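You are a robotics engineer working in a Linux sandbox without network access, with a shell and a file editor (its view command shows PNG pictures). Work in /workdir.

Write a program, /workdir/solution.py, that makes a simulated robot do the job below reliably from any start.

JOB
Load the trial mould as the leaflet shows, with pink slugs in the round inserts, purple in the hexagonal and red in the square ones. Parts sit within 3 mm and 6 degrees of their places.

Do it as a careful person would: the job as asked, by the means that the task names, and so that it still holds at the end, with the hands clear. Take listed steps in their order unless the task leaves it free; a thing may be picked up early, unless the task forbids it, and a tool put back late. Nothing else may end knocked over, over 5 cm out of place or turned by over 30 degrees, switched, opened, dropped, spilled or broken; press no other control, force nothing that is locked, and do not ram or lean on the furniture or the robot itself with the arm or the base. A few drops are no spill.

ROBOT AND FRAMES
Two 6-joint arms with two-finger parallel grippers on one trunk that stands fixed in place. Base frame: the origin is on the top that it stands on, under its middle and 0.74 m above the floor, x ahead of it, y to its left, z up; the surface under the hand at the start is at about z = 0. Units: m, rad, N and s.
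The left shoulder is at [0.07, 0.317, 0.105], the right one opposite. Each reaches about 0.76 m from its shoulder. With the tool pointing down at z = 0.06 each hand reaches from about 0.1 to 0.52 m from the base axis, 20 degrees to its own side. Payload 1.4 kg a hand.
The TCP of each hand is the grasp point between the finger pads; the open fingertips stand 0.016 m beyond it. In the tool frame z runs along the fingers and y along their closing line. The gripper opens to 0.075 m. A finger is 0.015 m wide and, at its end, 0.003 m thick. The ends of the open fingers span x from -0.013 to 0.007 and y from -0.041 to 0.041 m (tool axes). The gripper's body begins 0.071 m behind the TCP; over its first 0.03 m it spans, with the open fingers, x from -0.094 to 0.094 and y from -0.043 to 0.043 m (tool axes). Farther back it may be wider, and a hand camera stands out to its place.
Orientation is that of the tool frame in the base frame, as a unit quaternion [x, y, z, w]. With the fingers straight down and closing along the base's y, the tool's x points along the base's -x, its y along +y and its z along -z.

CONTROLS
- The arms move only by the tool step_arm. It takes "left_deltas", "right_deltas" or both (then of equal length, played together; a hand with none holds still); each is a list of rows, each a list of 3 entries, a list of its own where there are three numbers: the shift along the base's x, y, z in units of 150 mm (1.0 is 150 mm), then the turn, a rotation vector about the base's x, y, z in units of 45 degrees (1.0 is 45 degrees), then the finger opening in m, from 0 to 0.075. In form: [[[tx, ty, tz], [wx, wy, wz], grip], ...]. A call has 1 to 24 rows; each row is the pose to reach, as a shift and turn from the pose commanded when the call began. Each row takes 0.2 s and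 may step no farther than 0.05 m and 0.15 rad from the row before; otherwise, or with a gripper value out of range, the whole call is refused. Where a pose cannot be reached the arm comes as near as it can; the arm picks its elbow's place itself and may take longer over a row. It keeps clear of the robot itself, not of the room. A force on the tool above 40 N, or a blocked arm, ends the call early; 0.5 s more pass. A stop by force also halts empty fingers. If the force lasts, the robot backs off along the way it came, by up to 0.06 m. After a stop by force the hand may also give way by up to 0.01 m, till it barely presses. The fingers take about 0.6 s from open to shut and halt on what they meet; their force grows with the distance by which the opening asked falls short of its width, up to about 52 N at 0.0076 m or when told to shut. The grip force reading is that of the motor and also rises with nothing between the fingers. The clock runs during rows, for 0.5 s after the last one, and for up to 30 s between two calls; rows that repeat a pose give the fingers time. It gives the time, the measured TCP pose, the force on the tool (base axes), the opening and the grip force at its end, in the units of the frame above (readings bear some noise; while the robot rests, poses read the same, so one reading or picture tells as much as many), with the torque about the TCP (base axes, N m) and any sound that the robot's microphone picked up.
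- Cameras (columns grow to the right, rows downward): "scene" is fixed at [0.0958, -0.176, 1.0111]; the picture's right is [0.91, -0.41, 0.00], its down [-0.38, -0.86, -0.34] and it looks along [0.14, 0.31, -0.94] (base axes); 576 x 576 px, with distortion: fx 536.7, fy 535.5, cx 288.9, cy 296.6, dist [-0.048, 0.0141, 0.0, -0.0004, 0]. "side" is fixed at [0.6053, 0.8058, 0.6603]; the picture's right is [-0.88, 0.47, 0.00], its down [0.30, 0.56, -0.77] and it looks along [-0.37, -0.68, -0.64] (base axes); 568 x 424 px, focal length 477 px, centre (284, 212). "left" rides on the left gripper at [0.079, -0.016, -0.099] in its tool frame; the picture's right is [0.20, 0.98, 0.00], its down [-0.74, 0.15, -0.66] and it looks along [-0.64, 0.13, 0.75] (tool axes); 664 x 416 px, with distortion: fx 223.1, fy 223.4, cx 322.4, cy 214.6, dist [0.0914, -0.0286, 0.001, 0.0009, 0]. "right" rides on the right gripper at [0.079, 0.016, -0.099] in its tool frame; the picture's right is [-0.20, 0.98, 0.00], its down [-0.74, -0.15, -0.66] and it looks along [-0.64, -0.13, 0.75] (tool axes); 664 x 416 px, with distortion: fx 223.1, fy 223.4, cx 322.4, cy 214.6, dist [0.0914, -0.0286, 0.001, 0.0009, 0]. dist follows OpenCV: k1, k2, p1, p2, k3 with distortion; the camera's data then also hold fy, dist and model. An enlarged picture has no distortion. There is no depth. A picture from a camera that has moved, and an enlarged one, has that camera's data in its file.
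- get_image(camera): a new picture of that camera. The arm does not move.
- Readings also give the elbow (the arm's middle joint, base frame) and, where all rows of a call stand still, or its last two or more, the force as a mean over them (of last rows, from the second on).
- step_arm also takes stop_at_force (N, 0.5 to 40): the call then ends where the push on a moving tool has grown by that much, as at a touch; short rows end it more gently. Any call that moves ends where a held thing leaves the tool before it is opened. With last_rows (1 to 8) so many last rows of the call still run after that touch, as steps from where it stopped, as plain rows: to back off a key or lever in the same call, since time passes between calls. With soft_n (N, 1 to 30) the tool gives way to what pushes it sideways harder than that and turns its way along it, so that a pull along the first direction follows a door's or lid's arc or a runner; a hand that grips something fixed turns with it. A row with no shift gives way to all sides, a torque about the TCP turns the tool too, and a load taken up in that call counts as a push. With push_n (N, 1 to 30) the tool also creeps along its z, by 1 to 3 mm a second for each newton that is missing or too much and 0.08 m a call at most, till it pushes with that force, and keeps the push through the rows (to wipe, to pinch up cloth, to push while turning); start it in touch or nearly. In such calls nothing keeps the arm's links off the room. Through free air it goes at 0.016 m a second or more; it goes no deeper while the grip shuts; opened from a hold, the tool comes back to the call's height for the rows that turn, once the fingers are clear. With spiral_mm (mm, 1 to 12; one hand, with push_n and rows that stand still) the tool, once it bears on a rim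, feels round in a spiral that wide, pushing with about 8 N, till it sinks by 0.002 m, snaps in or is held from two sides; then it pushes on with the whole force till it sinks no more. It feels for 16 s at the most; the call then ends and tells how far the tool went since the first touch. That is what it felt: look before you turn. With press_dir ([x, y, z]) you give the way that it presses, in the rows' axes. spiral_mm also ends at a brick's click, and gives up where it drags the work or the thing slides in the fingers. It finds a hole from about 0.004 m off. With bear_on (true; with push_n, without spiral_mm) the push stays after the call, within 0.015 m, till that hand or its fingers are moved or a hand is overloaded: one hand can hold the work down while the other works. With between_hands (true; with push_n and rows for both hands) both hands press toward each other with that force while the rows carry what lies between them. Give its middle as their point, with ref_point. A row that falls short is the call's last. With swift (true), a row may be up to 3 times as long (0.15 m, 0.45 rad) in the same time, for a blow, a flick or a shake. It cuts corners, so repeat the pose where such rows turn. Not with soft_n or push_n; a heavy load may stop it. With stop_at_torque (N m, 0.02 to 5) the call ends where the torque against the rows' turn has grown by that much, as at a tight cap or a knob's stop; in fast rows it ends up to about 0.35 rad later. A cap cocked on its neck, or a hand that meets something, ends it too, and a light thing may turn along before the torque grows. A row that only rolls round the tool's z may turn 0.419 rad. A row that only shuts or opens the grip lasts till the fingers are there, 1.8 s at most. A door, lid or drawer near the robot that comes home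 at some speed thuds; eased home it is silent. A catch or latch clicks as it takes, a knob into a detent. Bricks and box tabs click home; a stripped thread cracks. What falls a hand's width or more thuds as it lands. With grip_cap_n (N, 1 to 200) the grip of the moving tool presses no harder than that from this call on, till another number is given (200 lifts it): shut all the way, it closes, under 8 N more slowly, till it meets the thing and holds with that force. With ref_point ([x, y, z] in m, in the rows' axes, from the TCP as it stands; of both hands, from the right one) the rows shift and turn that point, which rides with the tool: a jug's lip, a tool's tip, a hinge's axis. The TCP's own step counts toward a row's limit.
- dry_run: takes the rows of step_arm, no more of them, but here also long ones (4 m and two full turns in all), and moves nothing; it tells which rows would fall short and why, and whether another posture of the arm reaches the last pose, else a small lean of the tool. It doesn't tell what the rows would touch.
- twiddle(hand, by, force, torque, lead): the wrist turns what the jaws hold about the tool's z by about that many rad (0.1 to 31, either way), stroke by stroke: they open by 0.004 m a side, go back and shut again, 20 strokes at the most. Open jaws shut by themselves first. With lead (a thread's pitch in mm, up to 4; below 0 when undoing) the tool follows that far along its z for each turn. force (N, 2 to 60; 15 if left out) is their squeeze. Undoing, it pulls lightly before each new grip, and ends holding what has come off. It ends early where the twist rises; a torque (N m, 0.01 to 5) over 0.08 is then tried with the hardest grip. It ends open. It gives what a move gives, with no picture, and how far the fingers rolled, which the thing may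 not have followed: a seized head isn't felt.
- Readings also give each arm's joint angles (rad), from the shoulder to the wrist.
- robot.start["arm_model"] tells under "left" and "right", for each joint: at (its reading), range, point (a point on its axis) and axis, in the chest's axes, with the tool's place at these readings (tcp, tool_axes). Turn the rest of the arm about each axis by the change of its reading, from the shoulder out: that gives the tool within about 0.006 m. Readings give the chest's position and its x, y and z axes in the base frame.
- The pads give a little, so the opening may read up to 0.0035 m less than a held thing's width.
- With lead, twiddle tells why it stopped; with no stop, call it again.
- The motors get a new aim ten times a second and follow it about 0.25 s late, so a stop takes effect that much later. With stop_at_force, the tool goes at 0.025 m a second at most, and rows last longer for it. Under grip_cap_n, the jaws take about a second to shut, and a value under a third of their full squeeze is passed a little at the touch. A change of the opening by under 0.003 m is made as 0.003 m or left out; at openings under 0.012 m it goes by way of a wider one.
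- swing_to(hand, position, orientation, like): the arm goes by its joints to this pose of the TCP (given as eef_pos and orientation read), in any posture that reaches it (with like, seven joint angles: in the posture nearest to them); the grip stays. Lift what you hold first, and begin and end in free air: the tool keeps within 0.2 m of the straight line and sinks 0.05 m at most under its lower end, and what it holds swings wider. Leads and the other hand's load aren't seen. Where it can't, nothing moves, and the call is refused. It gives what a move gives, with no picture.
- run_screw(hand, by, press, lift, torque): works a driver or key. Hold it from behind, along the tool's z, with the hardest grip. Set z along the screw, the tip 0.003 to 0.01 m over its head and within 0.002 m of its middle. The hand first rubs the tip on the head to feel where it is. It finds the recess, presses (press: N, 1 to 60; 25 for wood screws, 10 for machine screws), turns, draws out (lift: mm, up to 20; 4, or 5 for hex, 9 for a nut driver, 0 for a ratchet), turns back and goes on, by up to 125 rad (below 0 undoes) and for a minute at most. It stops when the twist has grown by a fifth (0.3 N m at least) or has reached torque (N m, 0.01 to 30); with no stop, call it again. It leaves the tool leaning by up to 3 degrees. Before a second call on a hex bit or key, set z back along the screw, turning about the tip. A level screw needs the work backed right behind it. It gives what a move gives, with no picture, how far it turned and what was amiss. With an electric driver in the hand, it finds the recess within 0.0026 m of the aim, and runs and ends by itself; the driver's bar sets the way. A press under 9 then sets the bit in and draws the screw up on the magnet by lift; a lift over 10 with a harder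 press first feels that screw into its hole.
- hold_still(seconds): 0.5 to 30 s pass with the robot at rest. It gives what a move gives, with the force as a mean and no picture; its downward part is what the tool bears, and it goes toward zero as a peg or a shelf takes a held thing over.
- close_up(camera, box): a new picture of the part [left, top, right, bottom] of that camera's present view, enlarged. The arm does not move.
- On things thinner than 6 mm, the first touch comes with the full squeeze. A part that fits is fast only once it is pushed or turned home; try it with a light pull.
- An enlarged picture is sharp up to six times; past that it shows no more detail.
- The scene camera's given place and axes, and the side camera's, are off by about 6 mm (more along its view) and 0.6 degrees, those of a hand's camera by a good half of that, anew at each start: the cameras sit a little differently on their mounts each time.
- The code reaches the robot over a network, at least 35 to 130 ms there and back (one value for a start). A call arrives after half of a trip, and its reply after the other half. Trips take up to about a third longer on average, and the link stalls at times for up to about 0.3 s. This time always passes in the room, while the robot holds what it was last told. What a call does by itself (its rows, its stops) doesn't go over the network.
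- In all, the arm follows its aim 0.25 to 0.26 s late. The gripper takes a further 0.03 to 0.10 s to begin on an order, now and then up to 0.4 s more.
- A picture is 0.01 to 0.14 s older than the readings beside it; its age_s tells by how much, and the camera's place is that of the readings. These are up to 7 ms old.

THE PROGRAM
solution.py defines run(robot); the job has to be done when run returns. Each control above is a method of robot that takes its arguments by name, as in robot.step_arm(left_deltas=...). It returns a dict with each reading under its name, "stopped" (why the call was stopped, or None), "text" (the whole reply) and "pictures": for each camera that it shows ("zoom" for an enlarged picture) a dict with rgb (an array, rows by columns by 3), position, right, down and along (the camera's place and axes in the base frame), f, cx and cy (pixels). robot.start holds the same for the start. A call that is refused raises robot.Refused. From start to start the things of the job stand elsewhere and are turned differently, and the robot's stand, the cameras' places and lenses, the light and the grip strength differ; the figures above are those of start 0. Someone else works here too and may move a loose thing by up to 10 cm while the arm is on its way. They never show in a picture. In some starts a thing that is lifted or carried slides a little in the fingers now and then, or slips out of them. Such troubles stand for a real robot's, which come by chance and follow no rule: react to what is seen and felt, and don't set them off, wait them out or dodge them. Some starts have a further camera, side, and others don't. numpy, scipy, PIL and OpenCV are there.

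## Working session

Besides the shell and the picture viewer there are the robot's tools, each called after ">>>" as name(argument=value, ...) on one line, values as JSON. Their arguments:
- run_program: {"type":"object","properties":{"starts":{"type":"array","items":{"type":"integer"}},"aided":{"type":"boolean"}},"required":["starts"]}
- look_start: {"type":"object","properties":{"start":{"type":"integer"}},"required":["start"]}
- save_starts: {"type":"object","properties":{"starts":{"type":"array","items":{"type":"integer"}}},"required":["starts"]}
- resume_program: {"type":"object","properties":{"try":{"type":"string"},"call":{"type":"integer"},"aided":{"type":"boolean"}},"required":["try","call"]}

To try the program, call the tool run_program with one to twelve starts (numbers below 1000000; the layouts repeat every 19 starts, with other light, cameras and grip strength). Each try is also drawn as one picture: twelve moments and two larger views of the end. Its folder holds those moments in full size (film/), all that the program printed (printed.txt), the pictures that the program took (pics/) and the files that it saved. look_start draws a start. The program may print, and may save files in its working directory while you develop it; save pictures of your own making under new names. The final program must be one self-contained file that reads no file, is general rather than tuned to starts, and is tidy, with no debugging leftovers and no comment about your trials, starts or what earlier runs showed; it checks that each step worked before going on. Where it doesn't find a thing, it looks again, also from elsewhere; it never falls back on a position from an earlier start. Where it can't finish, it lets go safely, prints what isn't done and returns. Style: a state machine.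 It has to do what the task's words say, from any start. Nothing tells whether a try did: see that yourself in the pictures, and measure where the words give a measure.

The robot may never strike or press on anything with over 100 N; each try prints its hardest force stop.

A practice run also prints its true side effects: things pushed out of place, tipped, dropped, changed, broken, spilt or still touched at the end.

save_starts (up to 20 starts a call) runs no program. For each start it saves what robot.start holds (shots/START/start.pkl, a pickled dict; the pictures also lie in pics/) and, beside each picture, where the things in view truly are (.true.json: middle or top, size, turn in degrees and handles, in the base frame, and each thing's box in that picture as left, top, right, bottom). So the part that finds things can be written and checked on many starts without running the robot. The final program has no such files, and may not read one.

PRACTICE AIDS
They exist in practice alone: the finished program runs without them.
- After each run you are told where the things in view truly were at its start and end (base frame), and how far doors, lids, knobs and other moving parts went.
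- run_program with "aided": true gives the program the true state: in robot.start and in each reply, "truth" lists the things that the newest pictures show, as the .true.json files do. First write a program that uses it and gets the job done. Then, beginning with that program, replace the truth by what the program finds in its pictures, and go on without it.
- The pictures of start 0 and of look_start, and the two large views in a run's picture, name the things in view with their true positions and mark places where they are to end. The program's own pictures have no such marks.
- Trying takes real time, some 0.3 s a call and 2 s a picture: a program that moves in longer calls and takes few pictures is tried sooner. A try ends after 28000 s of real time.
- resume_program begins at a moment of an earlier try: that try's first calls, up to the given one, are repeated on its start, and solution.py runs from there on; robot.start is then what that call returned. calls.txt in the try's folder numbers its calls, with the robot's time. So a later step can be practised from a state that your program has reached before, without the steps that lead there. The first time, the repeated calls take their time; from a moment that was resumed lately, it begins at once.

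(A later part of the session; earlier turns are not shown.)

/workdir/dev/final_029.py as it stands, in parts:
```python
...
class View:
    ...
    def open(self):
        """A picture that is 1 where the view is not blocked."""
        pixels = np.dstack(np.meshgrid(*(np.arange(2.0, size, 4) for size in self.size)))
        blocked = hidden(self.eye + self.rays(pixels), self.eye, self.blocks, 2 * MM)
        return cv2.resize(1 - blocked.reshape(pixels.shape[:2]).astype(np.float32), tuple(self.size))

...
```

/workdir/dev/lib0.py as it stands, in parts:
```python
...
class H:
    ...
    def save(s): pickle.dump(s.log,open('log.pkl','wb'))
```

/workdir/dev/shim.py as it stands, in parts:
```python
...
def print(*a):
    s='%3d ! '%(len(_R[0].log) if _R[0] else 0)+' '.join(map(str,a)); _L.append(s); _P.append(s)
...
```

View /workdir/pics/tmp.png

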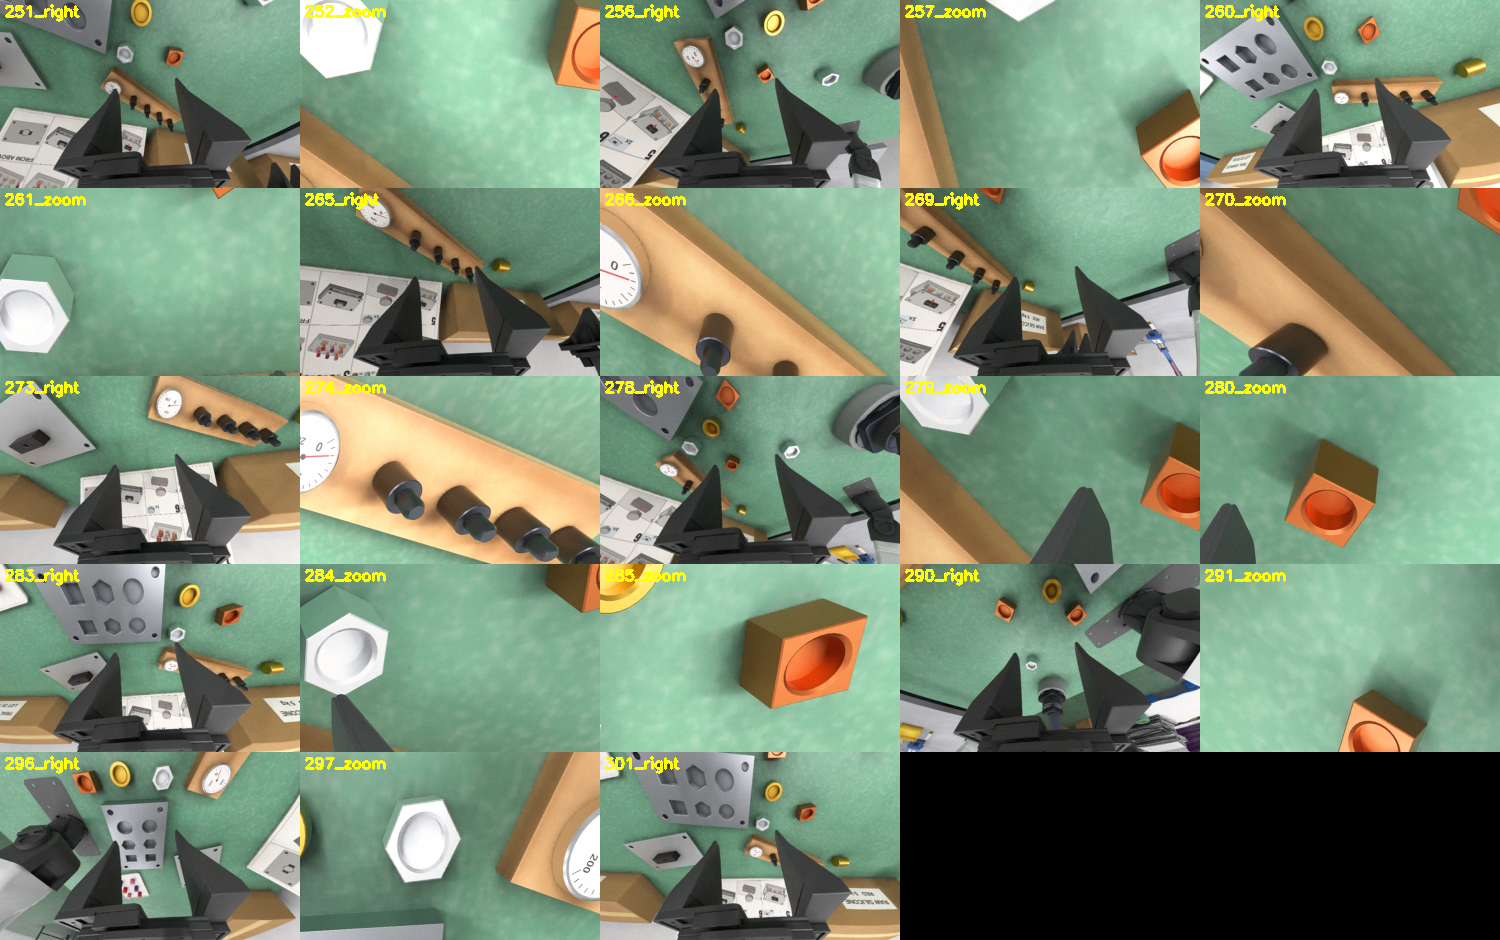

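```bash
cd /workdir; python - <<'EOF'
import glob,os,numpy as np,cv2
from PIL import Image
seen={}
for d in sorted(glob.glob('runs/02[789]*')):
    k=int(d.split('start')[1])%19
    if k in seen: continue
    fs=sorted(glob.glob(d+'/pics/*_right.png')+glob.glob(d+'/pics/*_left.png'),key=lambda f:int(os.path.basename(f).split('_')[0]))[2:75]
    best=None
    for f in fs:
        im=np.array(Image.open(f).convert('RGB')); g=cv2.cvtColor(im,cv2.COLOR_RGB2HSV)
        w=(g[...,1]<45)&(g[...,2]>140); e=cv2.Canny(cv2.GaussianBlur(im,(0,0),.8),60,120)>0
        m=(cv2.blur((e&cv2.dilate(w.astype(np.uint8),np.ones((3,3)))>0).astype(np.float32),(31,31))>.09)
        if best is None or m.sum()>best[0]: best=(m.sum(),im,m)
    _,im,m=best; ys,xs=np.nonzero(m); cx=int(np.clip(np.median(xs),190,664-190)); cy=int(np.clip(np.median(ys),110,416-110))
    t=np.ascontiguousarray(im[cy-110:cy+110,cx-190:cx+190][::-1,::-1]); cv2.putText(t,str(k),(4,16),0,.55,(255,0,0),2); seen[k]=t
T=[seen[k] for k in sorted(seen)]
while len(T)%4: T.append(T[0]*0)
Image.fromarray(np.vstack([np.hstack(T[i:i+4]) for i in range(0,len(T),4)])).save('pics/tmp.png')
EOF
```

```text
(no output)
```

View /workdir/pics/tmp.png

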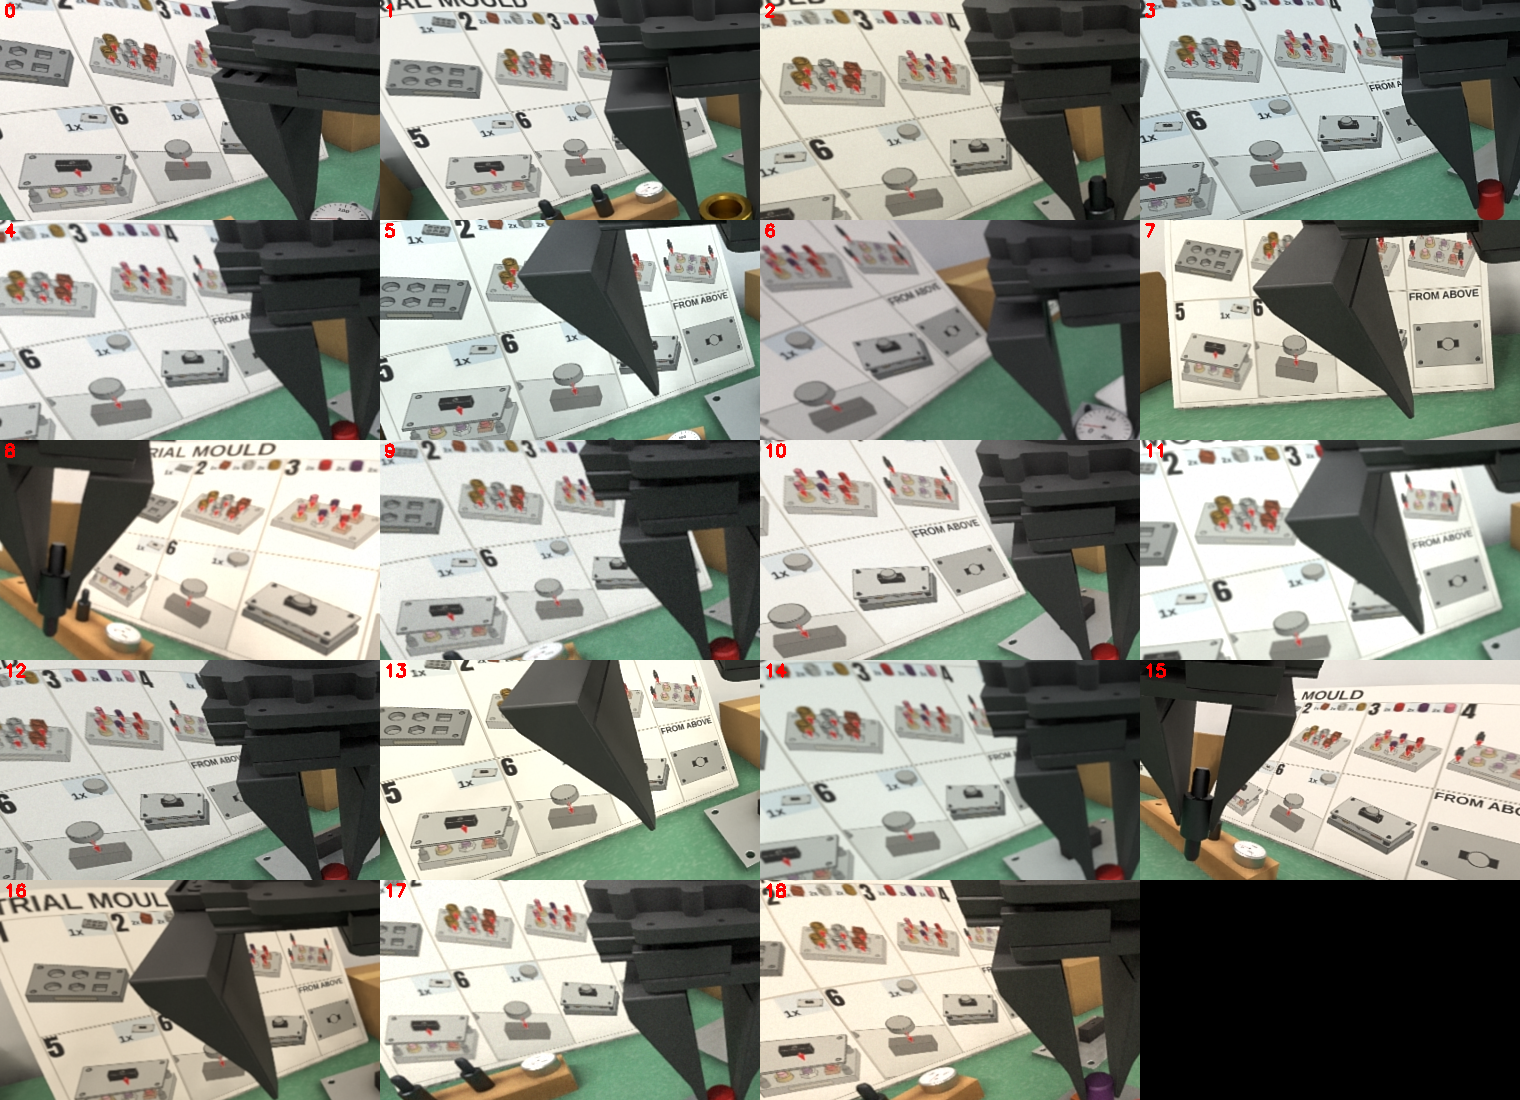

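>>> run_program(starts=[512,513,514,515,516,517,518,7001,23456,98765,314159,777777])

```text
start 512: the program ran to its end; ended at 896 s after 773 calls; force stops 0; side effects: none; picture: runs/030_start512/film.png
truly, at the start (base frame, m): mould base middle [0.245, -0.35, 0.014], turned -89.0 degrees; round insert middle [0.211, -0.202, 0.014], turned -112.0 degrees; silicone slug middle [0.111, -0.639, 0.015], turned -103.0 degrees; hexagonal insert middle [0.171, -0.027, 0.014], turned -36.0 degrees; round insert middle [0.302, -0.027, 0.014], turned -103.0 degrees; silicone slug middle [0.172, -0.598, 0.015], turned -103.0 degrees; silicone slug middle [0.135, -0.534, 0.015], turned -103.0 degrees; square insert middle [0.277, -0.135, 0.014], turned -66.0 degrees; silicone slug middle [0.159, -0.651, 0.015], turned -103.0 degrees; square insert middle [0.16, -0.103, 0.014], turned -117.0 degrees; silicone slug middle [0.123, -0.587, 0.015], turned -103.0 degrees; guide pin middle [0.406, -0.136, 0.041], turned -77.0 degrees; hexagonal insert middle [0.335, -0.162, 0.014], turned -97.0 degrees; guide pin middle [0.417, -0.183, 0.041], turned -77.0 degrees; guide pin middle [0.427, -0.23, 0.041], turned -77.0 degrees; guide pin middle [0.438, -0.277, 0.041], turned -77.0 degrees
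truly, at the end (base frame, m): mould base middle [0.245, -0.35, 0.014], turned -89.0 degrees; round insert middle [0.216, -0.3, 0.028], turned -159.0 degrees; silicone slug middle [0.273, -0.299, 0.041], turned -14.0 degrees; hexagonal insert middle [0.217, -0.35, 0.028], turned -149.0 degrees; round insert middle [0.272, -0.299, 0.028], turned 108.0 degrees; silicone slug middle [0.274, -0.349, 0.041], turned -41.0 degrees; silicone slug middle [0.217, -0.35, 0.041], turned -77.0 degrees; square insert middle [0.274, -0.399, 0.028], turned -179.0 degrees; silicone slug middle [0.273, -0.399, 0.041], turned -53.0 degrees; square insert middle [0.217, -0.4, 0.028], turned -179.0 degrees; silicone slug middle [0.217, -0.4, 0.041], turned -58.0 degrees; guide pin middle [0.196, -0.436, 0.041], turned -150.0 degrees; hexagonal insert middle [0.273, -0.349, 0.028], turned -89.0 degrees; guide pin middle [0.294, -0.263, 0.041], turned -94.0 degrees; guide pin middle [0.194, -0.264, 0.041], turned -121.0 degrees; guide pin middle [0.296, -0.435, 0.041], turned -106.0 degrees
PICK: the round insert has left the fingers
PICK: the square insert has left the fingers
PICK: the red slug is not where it was

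start 513: the program ran to its end; ended at 690 s after 614 calls; force stops 0; side effects: none; picture: runs/030_start513/film.png
truly, at the start (base frame, m): mould base middle [0.304, 0.218, 0.014], turned -87.0 degrees; round insert middle [0.139, 0.253, 0.014], turned -104.0 degrees; silicone slug middle [0.205, -0.109, 0.015], turned -121.0 degrees; hexagonal insert middle [0.283, 0.517, 0.014], turned -56.0 degrees; round insert middle [0.22, 0.415, 0.014], turned -70.0 degrees; silicone slug middle [0.276, -0.089, 0.015], turned -121.0 degrees; silicone slug middle [0.261, -0.016, 0.015], turned -121.0 degrees; square insert middle [0.324, 0.446, 0.014], turned -72.0 degrees; silicone slug middle [0.248, -0.135, 0.015], turned -121.0 degrees; square insert middle [0.176, 0.347, 0.014], turned -82.0 degrees; silicone slug middle [0.233, -0.062, 0.015], turned -121.0 degrees; guide pin middle [0.462, 0.448, 0.041], turned -92.0 degrees; hexagonal insert middle [0.198, 0.229, 0.014], turned -120.0 degrees; guide pin middle [0.46, 0.4, 0.041], turned -92.0 degrees; guide pin middle [0.458, 0.352, 0.041], turned -92.0 degrees; guide pin middle [0.456, 0.304, 0.041], turned -92.0 degrees
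truly, at the end (base frame, m): mould base middle [0.304, 0.218, 0.014], turned -87.0 degrees; round insert middle [0.33, 0.269, 0.028], turned 140.0 degrees; silicone slug middle [0.274, 0.266, 0.041], turned -58.0 degrees; hexagonal insert middle [0.333, 0.22, 0.028], turned -87.0 degrees; round insert middle [0.274, 0.266, 0.028], turned -115.0 degrees; silicone slug middle [0.332, 0.221, 0.041], turned -77.0 degrees; silicone slug middle [0.277, 0.217, 0.041], turned -86.0 degrees; square insert middle [0.335, 0.17, 0.028], turned -87.0 degrees; silicone slug middle [0.28, 0.166, 0.041], turned -45.0 degrees; square insert middle [0.279, 0.166, 0.028], turned -177.0 degrees; silicone slug middle [0.335, 0.171, 0.041], turned -92.0 degrees; guide pin middle [0.35, 0.306, 0.041], turned -108.0 degrees; hexagonal insert middle [0.277, 0.217, 0.028], turned -147.0 degrees; guide pin middle [0.259, 0.13, 0.041], turned -119.0 degrees; guide pin middle [0.251, 0.301, 0.041], turned -66.0 degrees; guide pin middle [0.359, 0.135, 0.041], turned -92.0 degrees

start 514: the program ran to its end; ended at 805 s after 725 calls; force stops 0; side effects: none; picture: runs/030_start514/film.png
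truly, at the start (base frame, m): mould base middle [0.245, -0.332, 0.014], turned -92.0 degrees; round insert middle [0.25, -0.136, 0.014], turned -75.0 degrees; silicone slug middle [0.104, -0.648, 0.015], turned -91.0 degrees; hexagonal insert middle [0.168, -0.084, 0.014], turned -62.0 degrees; round insert middle [0.268, -0.028, 0.014], turned -100.0 degrees; silicone slug middle [0.155, -0.595, 0.015], turned -91.0 degrees; silicone slug middle [0.107, -0.54, 0.015], turned -91.0 degrees; square insert middle [0.135, -0.236, 0.014], turned -73.0 degrees; silicone slug middle [0.154, -0.649, 0.015], turned -91.0 degrees; square insert middle [0.13, -0.158, 0.014], turned -122.0 degrees; silicone slug middle [0.105, -0.594, 0.015], turned -91.0 degrees; guide pin middle [0.418, -0.101, 0.041], turned -94.0 degrees; hexagonal insert middle [0.248, -0.188, 0.014], turned -93.0 degrees; guide pin middle [0.415, -0.148, 0.041], turned -94.0 degrees; guide pin middle [0.411, -0.196, 0.041], turned -94.0 degrees; guide pin middle [0.408, -0.244, 0.041], turned -94.0 degrees
truly, at the end (base frame, m): mould base middle [0.245, -0.332, 0.014], turned -92.0 degrees; round insert middle [0.218, -0.282, 0.028], turned -147.0 degrees; silicone slug middle [0.275, -0.283, 0.041], turned -16.0 degrees; hexagonal insert middle [0.273, -0.333, 0.028], turned -152.0 degrees; round insert middle [0.274, -0.283, 0.028], turned -147.0 degrees; silicone slug middle [0.272, -0.333, 0.041], turned -24.0 degrees; silicone slug middle [0.216, -0.332, 0.041], turned -65.0 degrees; square insert middle [0.215, -0.382, 0.028], turned -92.0 degrees; silicone slug middle [0.271, -0.384, 0.041], turned -37.0 degrees; square insert middle [0.272, -0.383, 0.028], turned 88.0 degrees; silicone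 slug middle [0.216, -0.382, 0.041], turned -61.0 degrees; guide pin middle [0.297, -0.248, 0.041], turned -97.0 degrees; hexagonal insert middle [0.217, -0.332, 0.028], turned 148.0 degrees; guide pin middle [0.292, -0.42, 0.041], turned -142.0 degrees; guide pin middle [0.192, -0.417, 0.041], turned -173.0 degrees; guide pin middle [0.198, -0.245, 0.041], turned -109.0 degrees
PICK: the square insert has left the fingers

start 515: the program ran to its end; ended at 973 s after 955 calls; force stops 0; side effects: none; picture: runs/030_start515/film.png
truly, at the start (base frame, m): mould base middle [0.224, -0.355, 0.014], turned -94.0 degrees; round insert middle [0.211, -0.136, 0.014], turned -92.0 degrees; silicone slug middle [0.16, -0.642, 0.015], turned -96.0 degrees; hexagonal insert middle [0.169, -0.016, 0.014], turned -53.0 degrees; round insert middle [0.29, -0.044, 0.014], turned -113.0 degrees; silicone slug middle [0.215, -0.593, 0.015], turned -96.0 degrees; silicone slug middle [0.171, -0.534, 0.015], turned -96.0 degrees; square insert middle [0.274, -0.109, 0.014], turned -103.0 degrees; silicone slug middle [0.21, -0.647, 0.015], turned -96.0 degrees; square insert middle [0.147, -0.134, 0.014], turned -74.0 degrees; silicone slug middle [0.166, -0.588, 0.015], turned -96.0 degrees; guide pin middle [0.38, -0.139, 0.041], turned -68.0 degrees; hexagonal insert middle [0.27, -0.212, 0.014], turned -108.0 degrees; guide pin middle [0.397, -0.183, 0.041], turned -68.0 degrees; guide pin middle [0.415, -0.228, 0.041], turned -68.0 degrees; guide pin middle [0.433, -0.273, 0.041], turned -68.0 degrees
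truly, at the end (base frame, m): mould base middle [0.224, -0.355, 0.014], turned -94.0 degrees; round insert middle [0.199, -0.304, 0.028], turned -169.0 degrees; silicone slug middle [0.256, -0.308, 0.041], turned -28.0 degrees; hexagonal insert middle [0.251, -0.357, 0.028], turned -154.0 degrees; round insert middle [0.255, -0.307, 0.028], turned -162.0 degrees; silicone slug middle [0.215, -0.593, 0.015], turned -96.0 degrees; silicone slug middle [0.171, -0.534, 0.015], turned -96.0 degrees; square insert middle [0.248, -0.407, 0.028], turned 176.0 degrees; silicone slug middle [0.248, -0.408, 0.041], turned -56.0 degrees; square insert middle [0.192, -0.403, 0.028], turned 86.0 degrees; silicone slug middle [0.165, -0.588, 0.015], turned -96.0 degrees; guide pin middle [0.38, -0.139, 0.041], turned -68.0 degrees; hexagonal insert middle [0.196, -0.354, 0.028], turned 146.0 degrees; guide pin middle [0.397, -0.183, 0.041], turned -68.0 degrees; guide pin middle [0.415, -0.228, 0.041], turned -68.0 degrees; guide pin middle [0.433, -0.273, 0.041], turned -68.0 degrees
PICK: the purple slug is not where it was
PICK: the purple slug is not where it was
PICK: the purple slug is not where it was
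PICK: the purple slug is not where it was
PICK: the purple slug is not where it was
PICK: the purple slug is not where it was
PICK: the purple slug is not where it was
PICK: the purple slug is not where it was
PICK: the purple slug is not where it was
PICK: the purple slug is not where it was
Not done: 1 x pink slug
Not done: 2 x purple slug
Not done: 1 x red slug
Not done: 4 x guide pin
Not done: 1 x lid
Not done: 1 x thermometer

start 516: the program ran to its end; ended at 784 s after 698 calls; force stops 0; side effects: none; picture: runs/030_start516/film.png
truly, at the start (base frame, m): mould base middle [0.213, -0.347, 0.014], turned -77.0 degrees; round insert middle [0.113, -0.199, 0.014], turned -78.0 degrees; silicone slug middle [0.158, -0.634, 0.015], turned -101.0 degrees; hexagonal insert middle [0.12, -0.056, 0.014], turned -76.0 degrees; round insert middle [0.182, -0.124, 0.014], turned -128.0 degrees; silicone slug middle [0.217, -0.591, 0.015], turned -101.0 degrees; silicone slug middle [0.179, -0.528, 0.015], turned -101.0 degrees; square insert middle [0.339, -0.115, 0.014], turned -56.0 degrees; silicone slug middle [0.207, -0.644, 0.015], turned -101.0 degrees; square insert middle [0.25, -0.107, 0.014], turned -123.0 degrees; silicone slug middle [0.168, -0.581, 0.015], turned -101.0 degrees; guide pin middle [0.448, -0.028, 0.041], turned -100.0 degrees; hexagonal insert middle [0.32, -0.201, 0.014], turned -94.0 degrees; guide pin middle [0.439, -0.075, 0.041], turned -100.0 degrees; guide pin middle [0.431, -0.123, 0.041], turned -100.0 degrees; guide pin middle [0.422, -0.17, 0.041], turned -100.0 degrees
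truly, at the end (base frame, m): mould base middle [0.213, -0.347, 0.014], turned -77.0 degrees; round insert middle [0.175, -0.305, 0.028], turned -113.0 degrees; silicone slug middle [0.228, -0.293, 0.041], turned -43.0 degrees; hexagonal insert middle [0.186, -0.354, 0.028], turned 163.0 degrees; round insert middle [0.229, -0.292, 0.028], turned 157.0 degrees; silicone slug middle [0.241, -0.341, 0.041], turned -61.0 degrees; silicone slug middle [0.186, -0.354, 0.041], turned -104.0 degrees; silicone slug middle [0.252, -0.389, 0.041], turned -62.0 degrees; square insert middle [0.198, -0.403, 0.028], turned 103.0 degrees; silicone slug middle [0.198, -0.403, 0.041], turned -90.0 degrees; guide pin middle [0.282, -0.42, 0.041], turned -115.0 degrees; hexagonal insert middle [0.24, -0.341, 0.028], turned -77.0 degrees; guide pin middle [0.242, -0.252, 0.041], turned -131.0 degrees; guide pin middle [0.185, -0.443, 0.041], turned 136.0 degrees; guide pin middle [0.145, -0.275, 0.041], turned -149.0 degrees; silicone slug middle [0.174, -0.305, 0.041], turned -90.0 degrees
PICK: the round insert is not where it was

start 517: the program ran to its end; ended at 720 s after 667 calls; force stops 0; side effects: none; picture: runs/030_start517/film.png
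truly, at the start (base frame, m): mould base middle [0.246, -0.359, 0.014], turned -89.0 degrees; round insert middle [0.2, -0.196, 0.014], turned -66.0 degrees; silicone slug middle [0.189, -0.66, 0.015], turned -78.0 degrees; hexagonal insert middle [0.099, -0.116, 0.014], turned -47.0 degrees; round insert middle [0.273, -0.054, 0.014], turned -87.0 degrees; silicone slug middle [0.227, -0.597, 0.015], turned -78.0 degrees; silicone slug middle [0.166, -0.555, 0.015], turned -78.0 degrees; square insert middle [0.253, -0.118, 0.014], turned -95.0 degrees; silicone slug middle [0.238, -0.65, 0.015], turned -78.0 degrees; square insert middle [0.141, -0.209, 0.014], turned -75.0 degrees; silicone slug middle [0.178, -0.608, 0.015], turned -78.0 degrees; guide pin middle [0.381, -0.106, 0.041], turned -70.0 degrees; hexagonal insert middle [0.295, -0.178, 0.014], turned -94.0 degrees; guide pin middle [0.397, -0.151, 0.041], turned -70.0 degrees; guide pin middle [0.414, -0.196, 0.041], turned -70.0 degrees; guide pin middle [0.43, -0.241, 0.041], turned -70.0 degrees
truly, at the end (base frame, m): mould base middle [0.246, -0.359, 0.014], turned -89.0 degrees; round insert middle [0.218, -0.31, 0.028], turned -104.0 degrees; silicone slug middle [0.274, -0.308, 0.041], turned -4.0 degrees; hexagonal insert middle [0.218, -0.359, 0.028], turned 151.0 degrees; round insert middle [0.274, -0.308, 0.028], turned -133.0 degrees; silicone slug middle [0.275, -0.359, 0.041], turned -37.0 degrees; silicone slug middle [0.217, -0.359, 0.041], turned -61.0 degrees; square insert middle [0.275, -0.408, 0.028], turned -89.0 degrees; silicone slug middle [0.275, -0.409, 0.041], turned -51.0 degrees; square insert middle [0.219, -0.409, 0.028], turned -180.0 degrees; silicone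 slug middle [0.218, -0.408, 0.041], turned -31.0 degrees; guide pin middle [0.197, -0.445, 0.041], turned -150.0 degrees; hexagonal insert middle [0.274, -0.358, 0.028], turned -89.0 degrees; guide pin middle [0.196, -0.273, 0.041], turned -116.0 degrees; guide pin middle [0.297, -0.444, 0.041], turned -116.0 degrees; guide pin middle [0.296, -0.272, 0.041], turned -72.0 degrees

start 518: the program ran to its end; ended at 800 s after 668 calls; force stops 0; side effects: none; picture: runs/030_start518/film.png
truly, at the start (base frame, m): mould base middle [0.217, -0.353, 0.014], turned -107.0 degrees; round insert middle [0.199, -0.19, 0.014], turned -103.0 degrees; silicone slug middle [0.137, -0.665, 0.015], turned -111.0 degrees; hexagonal insert middle [0.191, -0.051, 0.014], turned -46.0 degrees; round insert middle [0.267, -0.055, 0.014], turned -85.0 degrees; silicone slug middle [0.203, -0.633, 0.015], turned -111.0 degrees; silicone slug middle [0.176, -0.564, 0.015], turned -111.0 degrees; square insert middle [0.282, -0.133, 0.014], turned -79.0 degrees; silicone slug middle [0.184, -0.683, 0.015], turned -111.0 degrees; square insert middle [0.109, -0.163, 0.014], turned -82.0 degrees; silicone slug middle [0.156, -0.615, 0.015], turned -111.0 degrees; guide pin middle [0.453, -0.171, 0.041], turned -106.0 degrees; hexagonal insert middle [0.278, -0.19, 0.014], turned -83.0 degrees; guide pin middle [0.439, -0.217, 0.041], turned -106.0 degrees; guide pin middle [0.425, -0.263, 0.041], turned -106.0 degrees; guide pin middle [0.412, -0.309, 0.041], turned -106.0 degrees
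truly, at the end (base frame, m): mould base middle [0.217, -0.353, 0.014], turned -107.0 degrees; round insert middle [0.205, -0.297, 0.028], turned -160.0 degrees; silicone slug middle [0.258, -0.313, 0.041], turned -40.0 degrees; hexagonal insert middle [0.244, -0.361, 0.028], turned -107.0 degrees; round insert middle [0.258, -0.312, 0.028], turned -151.0 degrees; silicone slug middle [0.243, -0.361, 0.041], turned -83.0 degrees; silicone slug middle [0.189, -0.344, 0.041], turned -98.0 degrees; square insert middle [0.229, -0.409, 0.028], turned -107.0 degrees; silicone slug middle [0.229, -0.409, 0.041], turned -86.0 degrees; square insert middle [0.175, -0.393, 0.028], turned 163.0 degrees; silicone slug middle [0.174, -0.392, 0.041], turned -117.0 degrees; guide pin middle [0.29, -0.285, 0.041], turned -119.0 degrees; hexagonal insert middle [0.19, -0.344, 0.028], turned -47.0 degrees; guide pin middle [0.239, -0.449, 0.041], turned -151.0 degrees; guide pin middle [0.194, -0.256, 0.041], turned -125.0 degrees; guide pin middle [0.144, -0.42, 0.041], turned 159.0 degrees
PICK: the round insert is not where it was

start 7001: the program ran to its end; ended at 738 s after 638 calls; force stops 0; side effects: none; picture: runs/030_start7001/film.png
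truly, at the start (base frame, m): mould base middle [0.222, -0.339, 0.014], turned -103.0 degrees; round insert middle [0.195, -0.184, 0.014], turned -113.0 degrees; silicone slug middle [0.166, -0.654, 0.015], turned -77.0 degrees; hexagonal insert middle [0.151, -0.045, 0.014], turned -90.0 degrees; round insert middle [0.334, -0.012, 0.014], turned -64.0 degrees; silicone slug middle [0.202, -0.59, 0.015], turned -77.0 degrees; silicone slug middle [0.141, -0.548, 0.015], turned -77.0 degrees; square insert middle [0.339, -0.212, 0.014], turned -99.0 degrees; silicone slug middle [0.215, -0.642, 0.015], turned -77.0 degrees; square insert middle [0.32, -0.118, 0.014], turned -96.0 degrees; silicone slug middle [0.154, -0.601, 0.015], turned -77.0 degrees; guide pin middle [0.458, -0.095, 0.041], turned -96.0 degrees; hexagonal insert middle [0.28, -0.191, 0.014], turned -87.0 degrees; guide pin middle [0.453, -0.142, 0.041], turned -96.0 degrees; guide pin middle [0.447, -0.19, 0.041], turned -96.0 degrees; guide pin middle [0.442, -0.238, 0.041], turned -96.0 degrees
truly, at the end (base frame, m): mould base middle [0.222, -0.339, 0.014], turned -103.0 degrees; round insert middle [0.206, -0.285, 0.028], turned -157.0 degrees; silicone slug middle [0.261, -0.295, 0.041], turned 0.0 degrees; hexagonal insert middle [0.249, -0.346, 0.028], turned -163.0 degrees; round insert middle [0.26, -0.296, 0.028], turned -110.0 degrees; silicone slug middle [0.25, -0.346, 0.041], turned -30.0 degrees; silicone slug middle [0.194, -0.333, 0.041], turned -46.0 degrees; square insert middle [0.184, -0.382, 0.028], turned 167.0 degrees; silicone slug middle [0.238, -0.394, 0.041], turned -47.0 degrees; square insert middle [0.238, -0.394, 0.028], turned -103.0 degrees; silicone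 slug middle [0.184, -0.382, 0.041], turned -62.0 degrees; guide pin middle [0.29, -0.266, 0.041], turned -94.0 degrees; hexagonal insert middle [0.194, -0.333, 0.028], turned -43.0 degrees; guide pin middle [0.252, -0.434, 0.041], turned -109.0 degrees; guide pin middle [0.192, -0.244, 0.041], turned -82.0 degrees; guide pin middle [0.154, -0.412, 0.041], turned 161.0 degrees

start 23456: the program ran to its end; ended at 706 s after 654 calls; force stops 0; side effects: none; picture: runs/030_start23456/film.png
truly, at the start (base frame, m): mould base middle [0.222, -0.349, 0.014], turned -92.0 degrees; round insert middle [0.211, -0.205, 0.014], turned -73.0 degrees; silicone slug middle [0.132, -0.655, 0.015], turned -82.0 degrees; hexagonal insert middle [0.13, -0.049, 0.014], turned -70.0 degrees; round insert middle [0.262, -0.042, 0.014], turned -109.0 degrees; silicone slug middle [0.174, -0.595, 0.015], turned -82.0 degrees; silicone slug middle [0.117, -0.548, 0.015], turned -82.0 degrees; square insert middle [0.253, -0.123, 0.014], turned -79.0 degrees; silicone slug middle [0.181, -0.649, 0.015], turned -82.0 degrees; square insert middle [0.15, -0.212, 0.014], turned -89.0 degrees; silicone slug middle [0.124, -0.602, 0.015], turned -82.0 degrees; guide pin middle [0.432, -0.038, 0.041], turned -112.0 degrees; hexagonal insert middle [0.279, -0.216, 0.014], turned -89.0 degrees; guide pin middle [0.414, -0.082, 0.041], turned -112.0 degrees; guide pin middle [0.396, -0.127, 0.041], turned -112.0 degrees; guide pin middle [0.378, -0.172, 0.041], turned -112.0 degrees
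truly, at the end (base frame, m): mould base middle [0.222, -0.349, 0.014], turned -92.0 degrees; round insert middle [0.196, -0.298, 0.028], turned -112.0 degrees; silicone slug middle [0.253, -0.301, 0.041], turned -10.0 degrees; hexagonal insert middle [0.25, -0.35, 0.028], turned 148.0 degrees; round insert middle [0.252, -0.3, 0.028], turned -164.0 degrees; silicone slug middle [0.25, -0.351, 0.041], turned -44.0 degrees; silicone slug middle [0.193, -0.347, 0.041], turned -58.0 degrees; square insert middle [0.248, -0.4, 0.028], turned -92.0 degrees; silicone slug middle [0.249, -0.4, 0.041], turned -44.0 degrees; square insert middle [0.192, -0.398, 0.028], turned -93.0 degrees; silicone slug middle [0.191, -0.398, 0.041], turned -69.0 degrees; guide pin middle [0.275, -0.265, 0.041], turned -156.0 degrees; hexagonal insert middle [0.193, -0.348, 0.028], turned -152.0 degrees; guide pin middle [0.268, -0.437, 0.041], turned -164.0 degrees; guide pin middle [0.168, -0.433, 0.041], turned 153.0 degrees; guide pin middle [0.175, -0.261, 0.041], turned -142.0 degrees

start 98765: the program ran to its end; ended at 813 s after 729 calls; force stops 0; side effects: none; picture: runs/030_start98765/film.png
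truly, at the start (base frame, m): mould base middle [0.213, -0.347, 0.014], turned -77.0 degrees; round insert middle [0.113, -0.199, 0.014], turned -78.0 degrees; silicone slug middle [0.158, -0.634, 0.015], turned -101.0 degrees; hexagonal insert middle [0.12, -0.056, 0.014], turned -76.0 degrees; round insert middle [0.182, -0.124, 0.014], turned -128.0 degrees; silicone slug middle [0.217, -0.591, 0.015], turned -101.0 degrees; silicone slug middle [0.179, -0.528, 0.015], turned -101.0 degrees; square insert middle [0.339, -0.115, 0.014], turned -56.0 degrees; silicone slug middle [0.207, -0.644, 0.015], turned -101.0 degrees; square insert middle [0.25, -0.107, 0.014], turned -123.0 degrees; silicone slug middle [0.168, -0.581, 0.015], turned -101.0 degrees; guide pin middle [0.448, -0.028, 0.041], turned -100.0 degrees; hexagonal insert middle [0.32, -0.201, 0.014], turned -94.0 degrees; guide pin middle [0.439, -0.075, 0.041], turned -100.0 degrees; guide pin middle [0.431, -0.123, 0.041], turned -100.0 degrees; guide pin middle [0.422, -0.17, 0.041], turned -100.0 degrees
truly, at the end (base frame, m): mould base middle [0.213, -0.347, 0.014], turned -77.0 degrees; round insert middle [0.174, -0.305, 0.028], turned -143.0 degrees; silicone slug middle [0.229, -0.293, 0.041], turned -58.0 degrees; hexagonal insert middle [0.186, -0.354, 0.028], turned 103.0 degrees; round insert middle [0.229, -0.293, 0.028], turned 148.0 degrees; silicone slug middle [0.186, -0.355, 0.041], turned -103.0 degrees; square insert middle [0.252, -0.389, 0.028], turned -76.0 degrees; silicone slug middle [0.252, -0.389, 0.041], turned -76.0 degrees; square insert middle [0.198, -0.403, 0.028], turned 103.0 degrees; silicone slug middle [0.197, -0.402, 0.041], turned -103.0 degrees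; guide pin middle [0.242, -0.252, 0.041], turned -130.0 degrees; hexagonal insert middle [0.241, -0.341, 0.028], turned -77.0 degrees; guide pin middle [0.282, -0.419, 0.041], turned -114.0 degrees; guide pin middle [0.184, -0.443, 0.041], turned -150.0 degrees; guide pin middle [0.145, -0.275, 0.041], turned -47.0 degrees; silicone slug middle [0.174, -0.306, 0.041], turned -89.0 degrees
PICK: the lid has left the fingers

start 314159: the program ran to its end; ended at 692 s after 596 calls; force stops 0; side effects: none; picture: runs/030_start314159/film.png
truly, at the start (base frame, m): mould base middle [0.289, -0.278, 0.014], turned -91.0 degrees; round insert middle [0.15, -0.236, 0.014], turned -62.0 degrees; silicone slug middle [0.146, -0.563, 0.015], turned -121.0 degrees; hexagonal insert middle [0.182, 0.003, 0.014], turned -57.0 degrees; round insert middle [0.244, -0.084, 0.014], turned -104.0 degrees; silicone slug middle [0.216, -0.542, 0.015], turned -121.0 degrees; silicone slug middle [0.201, -0.47, 0.015], turned -121.0 degrees; square insert middle [0.187, -0.144, 0.014], turned -49.0 degrees; silicone slug middle [0.189, -0.588, 0.015], turned -121.0 degrees; square insert middle [0.172, -0.085, 0.014], turned -127.0 degrees; silicone slug middle [0.173, -0.516, 0.015], turned -121.0 degrees; guide pin middle [0.448, -0.032, 0.041], turned -91.0 degrees; hexagonal insert middle [0.319, -0.118, 0.014], turned -74.0 degrees; guide pin middle [0.447, -0.079, 0.041], turned -91.0 degrees; guide pin middle [0.446, -0.127, 0.041], turned -91.0 degrees; guide pin middle [0.445, -0.175, 0.041], turned -91.0 degrees
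truly, at the end (base frame, m): mould base middle [0.289, -0.278, 0.014], turned -91.0 degrees; round insert middle [0.262, -0.228, 0.028], turned 27.0 degrees; silicone slug middle [0.319, -0.228, 0.041], turned -31.0 degrees; hexagonal insert middle [0.317, -0.279, 0.028], turned -151.0 degrees; round insert middle [0.318, -0.228, 0.028], turned -136.0 degrees; silicone slug middle [0.316, -0.278, 0.041], turned -61.0 degrees; silicone slug middle [0.263, -0.278, 0.041], turned -78.0 degrees; square insert middle [0.26, -0.328, 0.028], turned -90.0 degrees; silicone slug middle [0.261, -0.328, 0.041], turned -64.0 degrees; square insert middle [0.317, -0.329, 0.028], turned 179.0 degrees; silicone slug middle [0.317, -0.329, 0.041], turned -61.0 degrees; guide pin middle [0.339, -0.364, 0.041], turned -75.0 degrees; hexagonal insert middle [0.262, -0.278, 0.028], turned -91.0 degrees; guide pin middle [0.34, -0.192, 0.041], turned -76.0 degrees; guide pin middle [0.24, -0.191, 0.041], turned -46.0 degrees; guide pin middle [0.239, -0.363, 0.041], turned -169.0 degrees

start 777777: the program ran to its end; ended at 796 s after 628 calls; force stops 0; side effects: none; picture: runs/030_start777777/film.png
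truly, at the start (base frame, m): mould base middle [0.228, -0.36, 0.014], turned -96.0 degrees; round insert middle [0.164, -0.194, 0.014], turned -72.0 degrees; silicone slug middle [0.175, -0.654, 0.015], turned -96.0 degrees; hexagonal insert middle [0.182, -0.099, 0.014], turned -56.0 degrees; round insert middle [0.272, -0.068, 0.014], turned -77.0 degrees; silicone slug middle [0.231, -0.606, 0.015], turned -96.0 degrees; silicone slug middle [0.187, -0.546, 0.015], turned -96.0 degrees; square insert middle [0.291, -0.125, 0.014], turned -95.0 degrees; silicone slug middle [0.224, -0.659, 0.015], turned -96.0 degrees; square insert middle [0.081, -0.151, 0.014], turned -127.0 degrees; silicone slug middle [0.181, -0.6, 0.015], turned -96.0 degrees; guide pin middle [0.435, -0.017, 0.041], turned -102.0 degrees; hexagonal insert middle [0.356, -0.292, 0.014], turned -63.0 degrees; guide pin middle [0.425, -0.064, 0.041], turned -102.0 degrees; guide pin middle [0.414, -0.111, 0.041], turned -102.0 degrees; guide pin middle [0.404, -0.158, 0.041], turned -102.0 degrees
truly, at the end (base frame, m): mould base middle [0.228, -0.36, 0.014], turned -96.0 degrees; round insert middle [0.205, -0.308, 0.028], turned -97.0 degrees; silicone slug middle [0.262, -0.314, 0.041], turned -30.0 degrees; hexagonal insert middle [0.2, -0.357, 0.028], turned -156.0 degrees; round insert middle [0.261, -0.314, 0.028], turned -130.0 degrees; silicone slug middle [0.255, -0.365, 0.041], turned -58.0 degrees; square insert middle [0.251, -0.413, 0.028], turned -96.0 degrees; silicone slug middle [0.251, -0.413, 0.041], turned -59.0 degrees; square insert middle [0.194, -0.407, 0.028], turned -6.0 degrees; guide pin middle [0.268, -0.451, 0.041], turned -166.0 degrees; hexagonal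 insert middle [0.256, -0.364, 0.028], turned -97.0 degrees; guide pin middle [0.287, -0.281, 0.041], turned -124.0 degrees; guide pin middle [0.169, -0.44, 0.041], turned 158.0 degrees; guide pin middle [0.188, -0.27, 0.041], turned -149.0 degrees; silicone slug middle [0.205, -0.309, 0.041], turned -74.0 degrees; top plate middle [0.228, -0.361, 0.07], turned -96.0 degrees
PICK: the round insert has left the fingers
```

```bash
cd /workdir; python - <<'EOF'
import glob,os,numpy as np,cv2
from PIL import Image
L=[l.split() for l in open('runs/030_start515/calls.txt')]
out=[]
for l in L[330:560]:
    c={'step_arm':'m','dry_run':'d','get_image':'I','close_up':'z','hold_still':'h'}.get(l[3],l[3])
    out.append(' [%s]I'%(l[0]) if c=='I' else c)
print(''.join(out))
d='runs/030_start515/pics/'
fs=sorted(glob.glob(d+'*.png'),key=lambda f:int(os.path.basename(f).split('_')[0]))
sel=[f for f in fs if 395<=int(os.path.basename(f).split('_')[0])][:36]
T=[]
for f in sel:
    im=cv2.resize(np.array(Image.open(f).convert('RGB')),(240,150),interpolation=cv2.INTER_AREA); cv2.putText(im,os.path.basename(f)[:-4],(4,16),0,.5,(255,255,0),2); T.append(im)
while len(T)%6: T.append(T[0]*0)
Image.fromarray(np.vstack([np.hstack(T[i:i+6]) for i in range(0,len(T),6)])).save('pics/tmp.png')
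EOF
```

```text
zdmm [335]Izm [338]Izmmmmmzddmzmzmzmmmmzdm [361]Izm [364]Izm [367]Izmmmmmmmmzddmmzmzmmmmmzdmm [394]Izm [397]Izmmmmmmzddmzmzmmmzdm [418]Izm [421]Izm [424]Izmmmmzddmzmzmmmmmzdm [445]Izm [448]Izmmmmmzddmzmzmdm [465]Izzzzzzzzzzzzdm [480]Izzzzdm [487]Izddmzmzmdm [498]Izzzzzzzzzzzzdm [513]Izzzzdm [520]Izzzzdm [527]Izzzzzdm [535]Izzdm [540]Idm [543]Idm [546]Idm [549]Idm [552]Idm [555]Idm [558]Izd
```

View /workdir/pics/tmp.png

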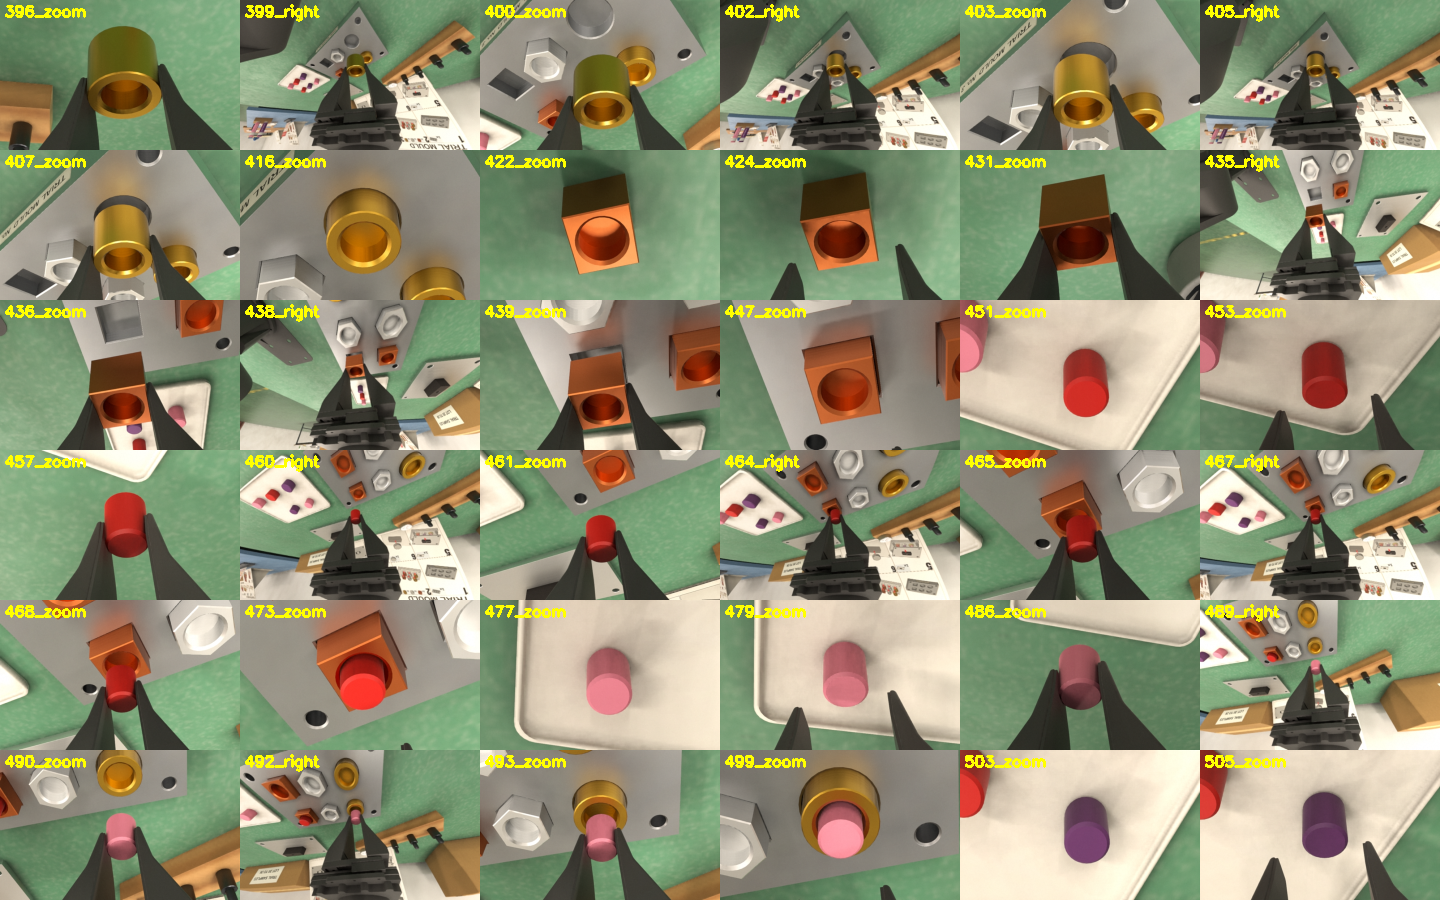

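```bash
cd /workdir; python - <<'EOF'
import glob,os,numpy as np,cv2
from PIL import Image
d='runs/030_start515/pics/'
fs=sorted(glob.glob(d+'*.png'),key=lambda f:int(os.path.basename(f).split('_')[0]))
sel=[f for f in fs if 503<=int(os.path.basename(f).split('_')[0])][:3]
for f in sel:
    im=np.array(Image.open(f).convert('RGB')); t=cv2.GaussianBlur(im.astype(np.float32)/255,(0,0),.7); h,s,v=np.moveaxis(cv2.cvtColor(t,cv2.COLOR_RGB2HSV),-1,0)
    m=(h>240)&(h<345)&(s>.2)&(v<.7); m[:,:200]=0
    print(os.path.basename(f),im.shape,m.sum(),'hue',np.percentile(h[m],[5,25,50,75,95]).round(),'s',np.percentile(s[m],[5,50,95]).round(2),'v',np.percentile(v[m],[5,50,95]).round(2),'in range',((h[m]<=315)&(s[m]>=.25)).mean().round(2),'white',np.median(im[v>.75],0))
im=np.array(Image.open(sel[2]).convert('RGB')); Image.fromarray(np.hstack([np.array(Image.open(f).convert('RGB').resize((440,276))) for f in sel])).save('pics/tmp.png')
EOF
```

```text
503_zoom.png (415, 664, 3) 18943 hue [310. 311. 312. 321. 331.] s [0.27 0.42 0.45] v [0.35 0.46 0.48] in range 0.58 white [250. 233. 209.]
505_zoom.png (415, 664, 3) 19011 hue [311. 312. 316. 320. 330.] s [0.28 0.4  0.45] v [0.32 0.36 0.42] in range 0.46 white [237. 221. 198.]Traceback (most recent call last):
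  File "<stdin>", line 9, in <module>
    return _quantile_unchecked(
        a, q, axis, out, overwrite_input, method, keepdims, weights)
    return _ureduce(a,
                    func=_quantile_ureduce_func,
    ...<5 lines>...
                    overwrite_input=overwrite_input,
                    method=method)
    r = func(a, **kwargs)
    result = _quantile(arr,
                       quantiles=q,
    ...<2 lines>...
                       out=out,
                       weights=wgt)
    slices_having_nans = np.isnan(arr[-1, ...])
                                  ~~~^^^^^^^^^
IndexError: index -1 is out of bounds for axis 0 with size 0
```

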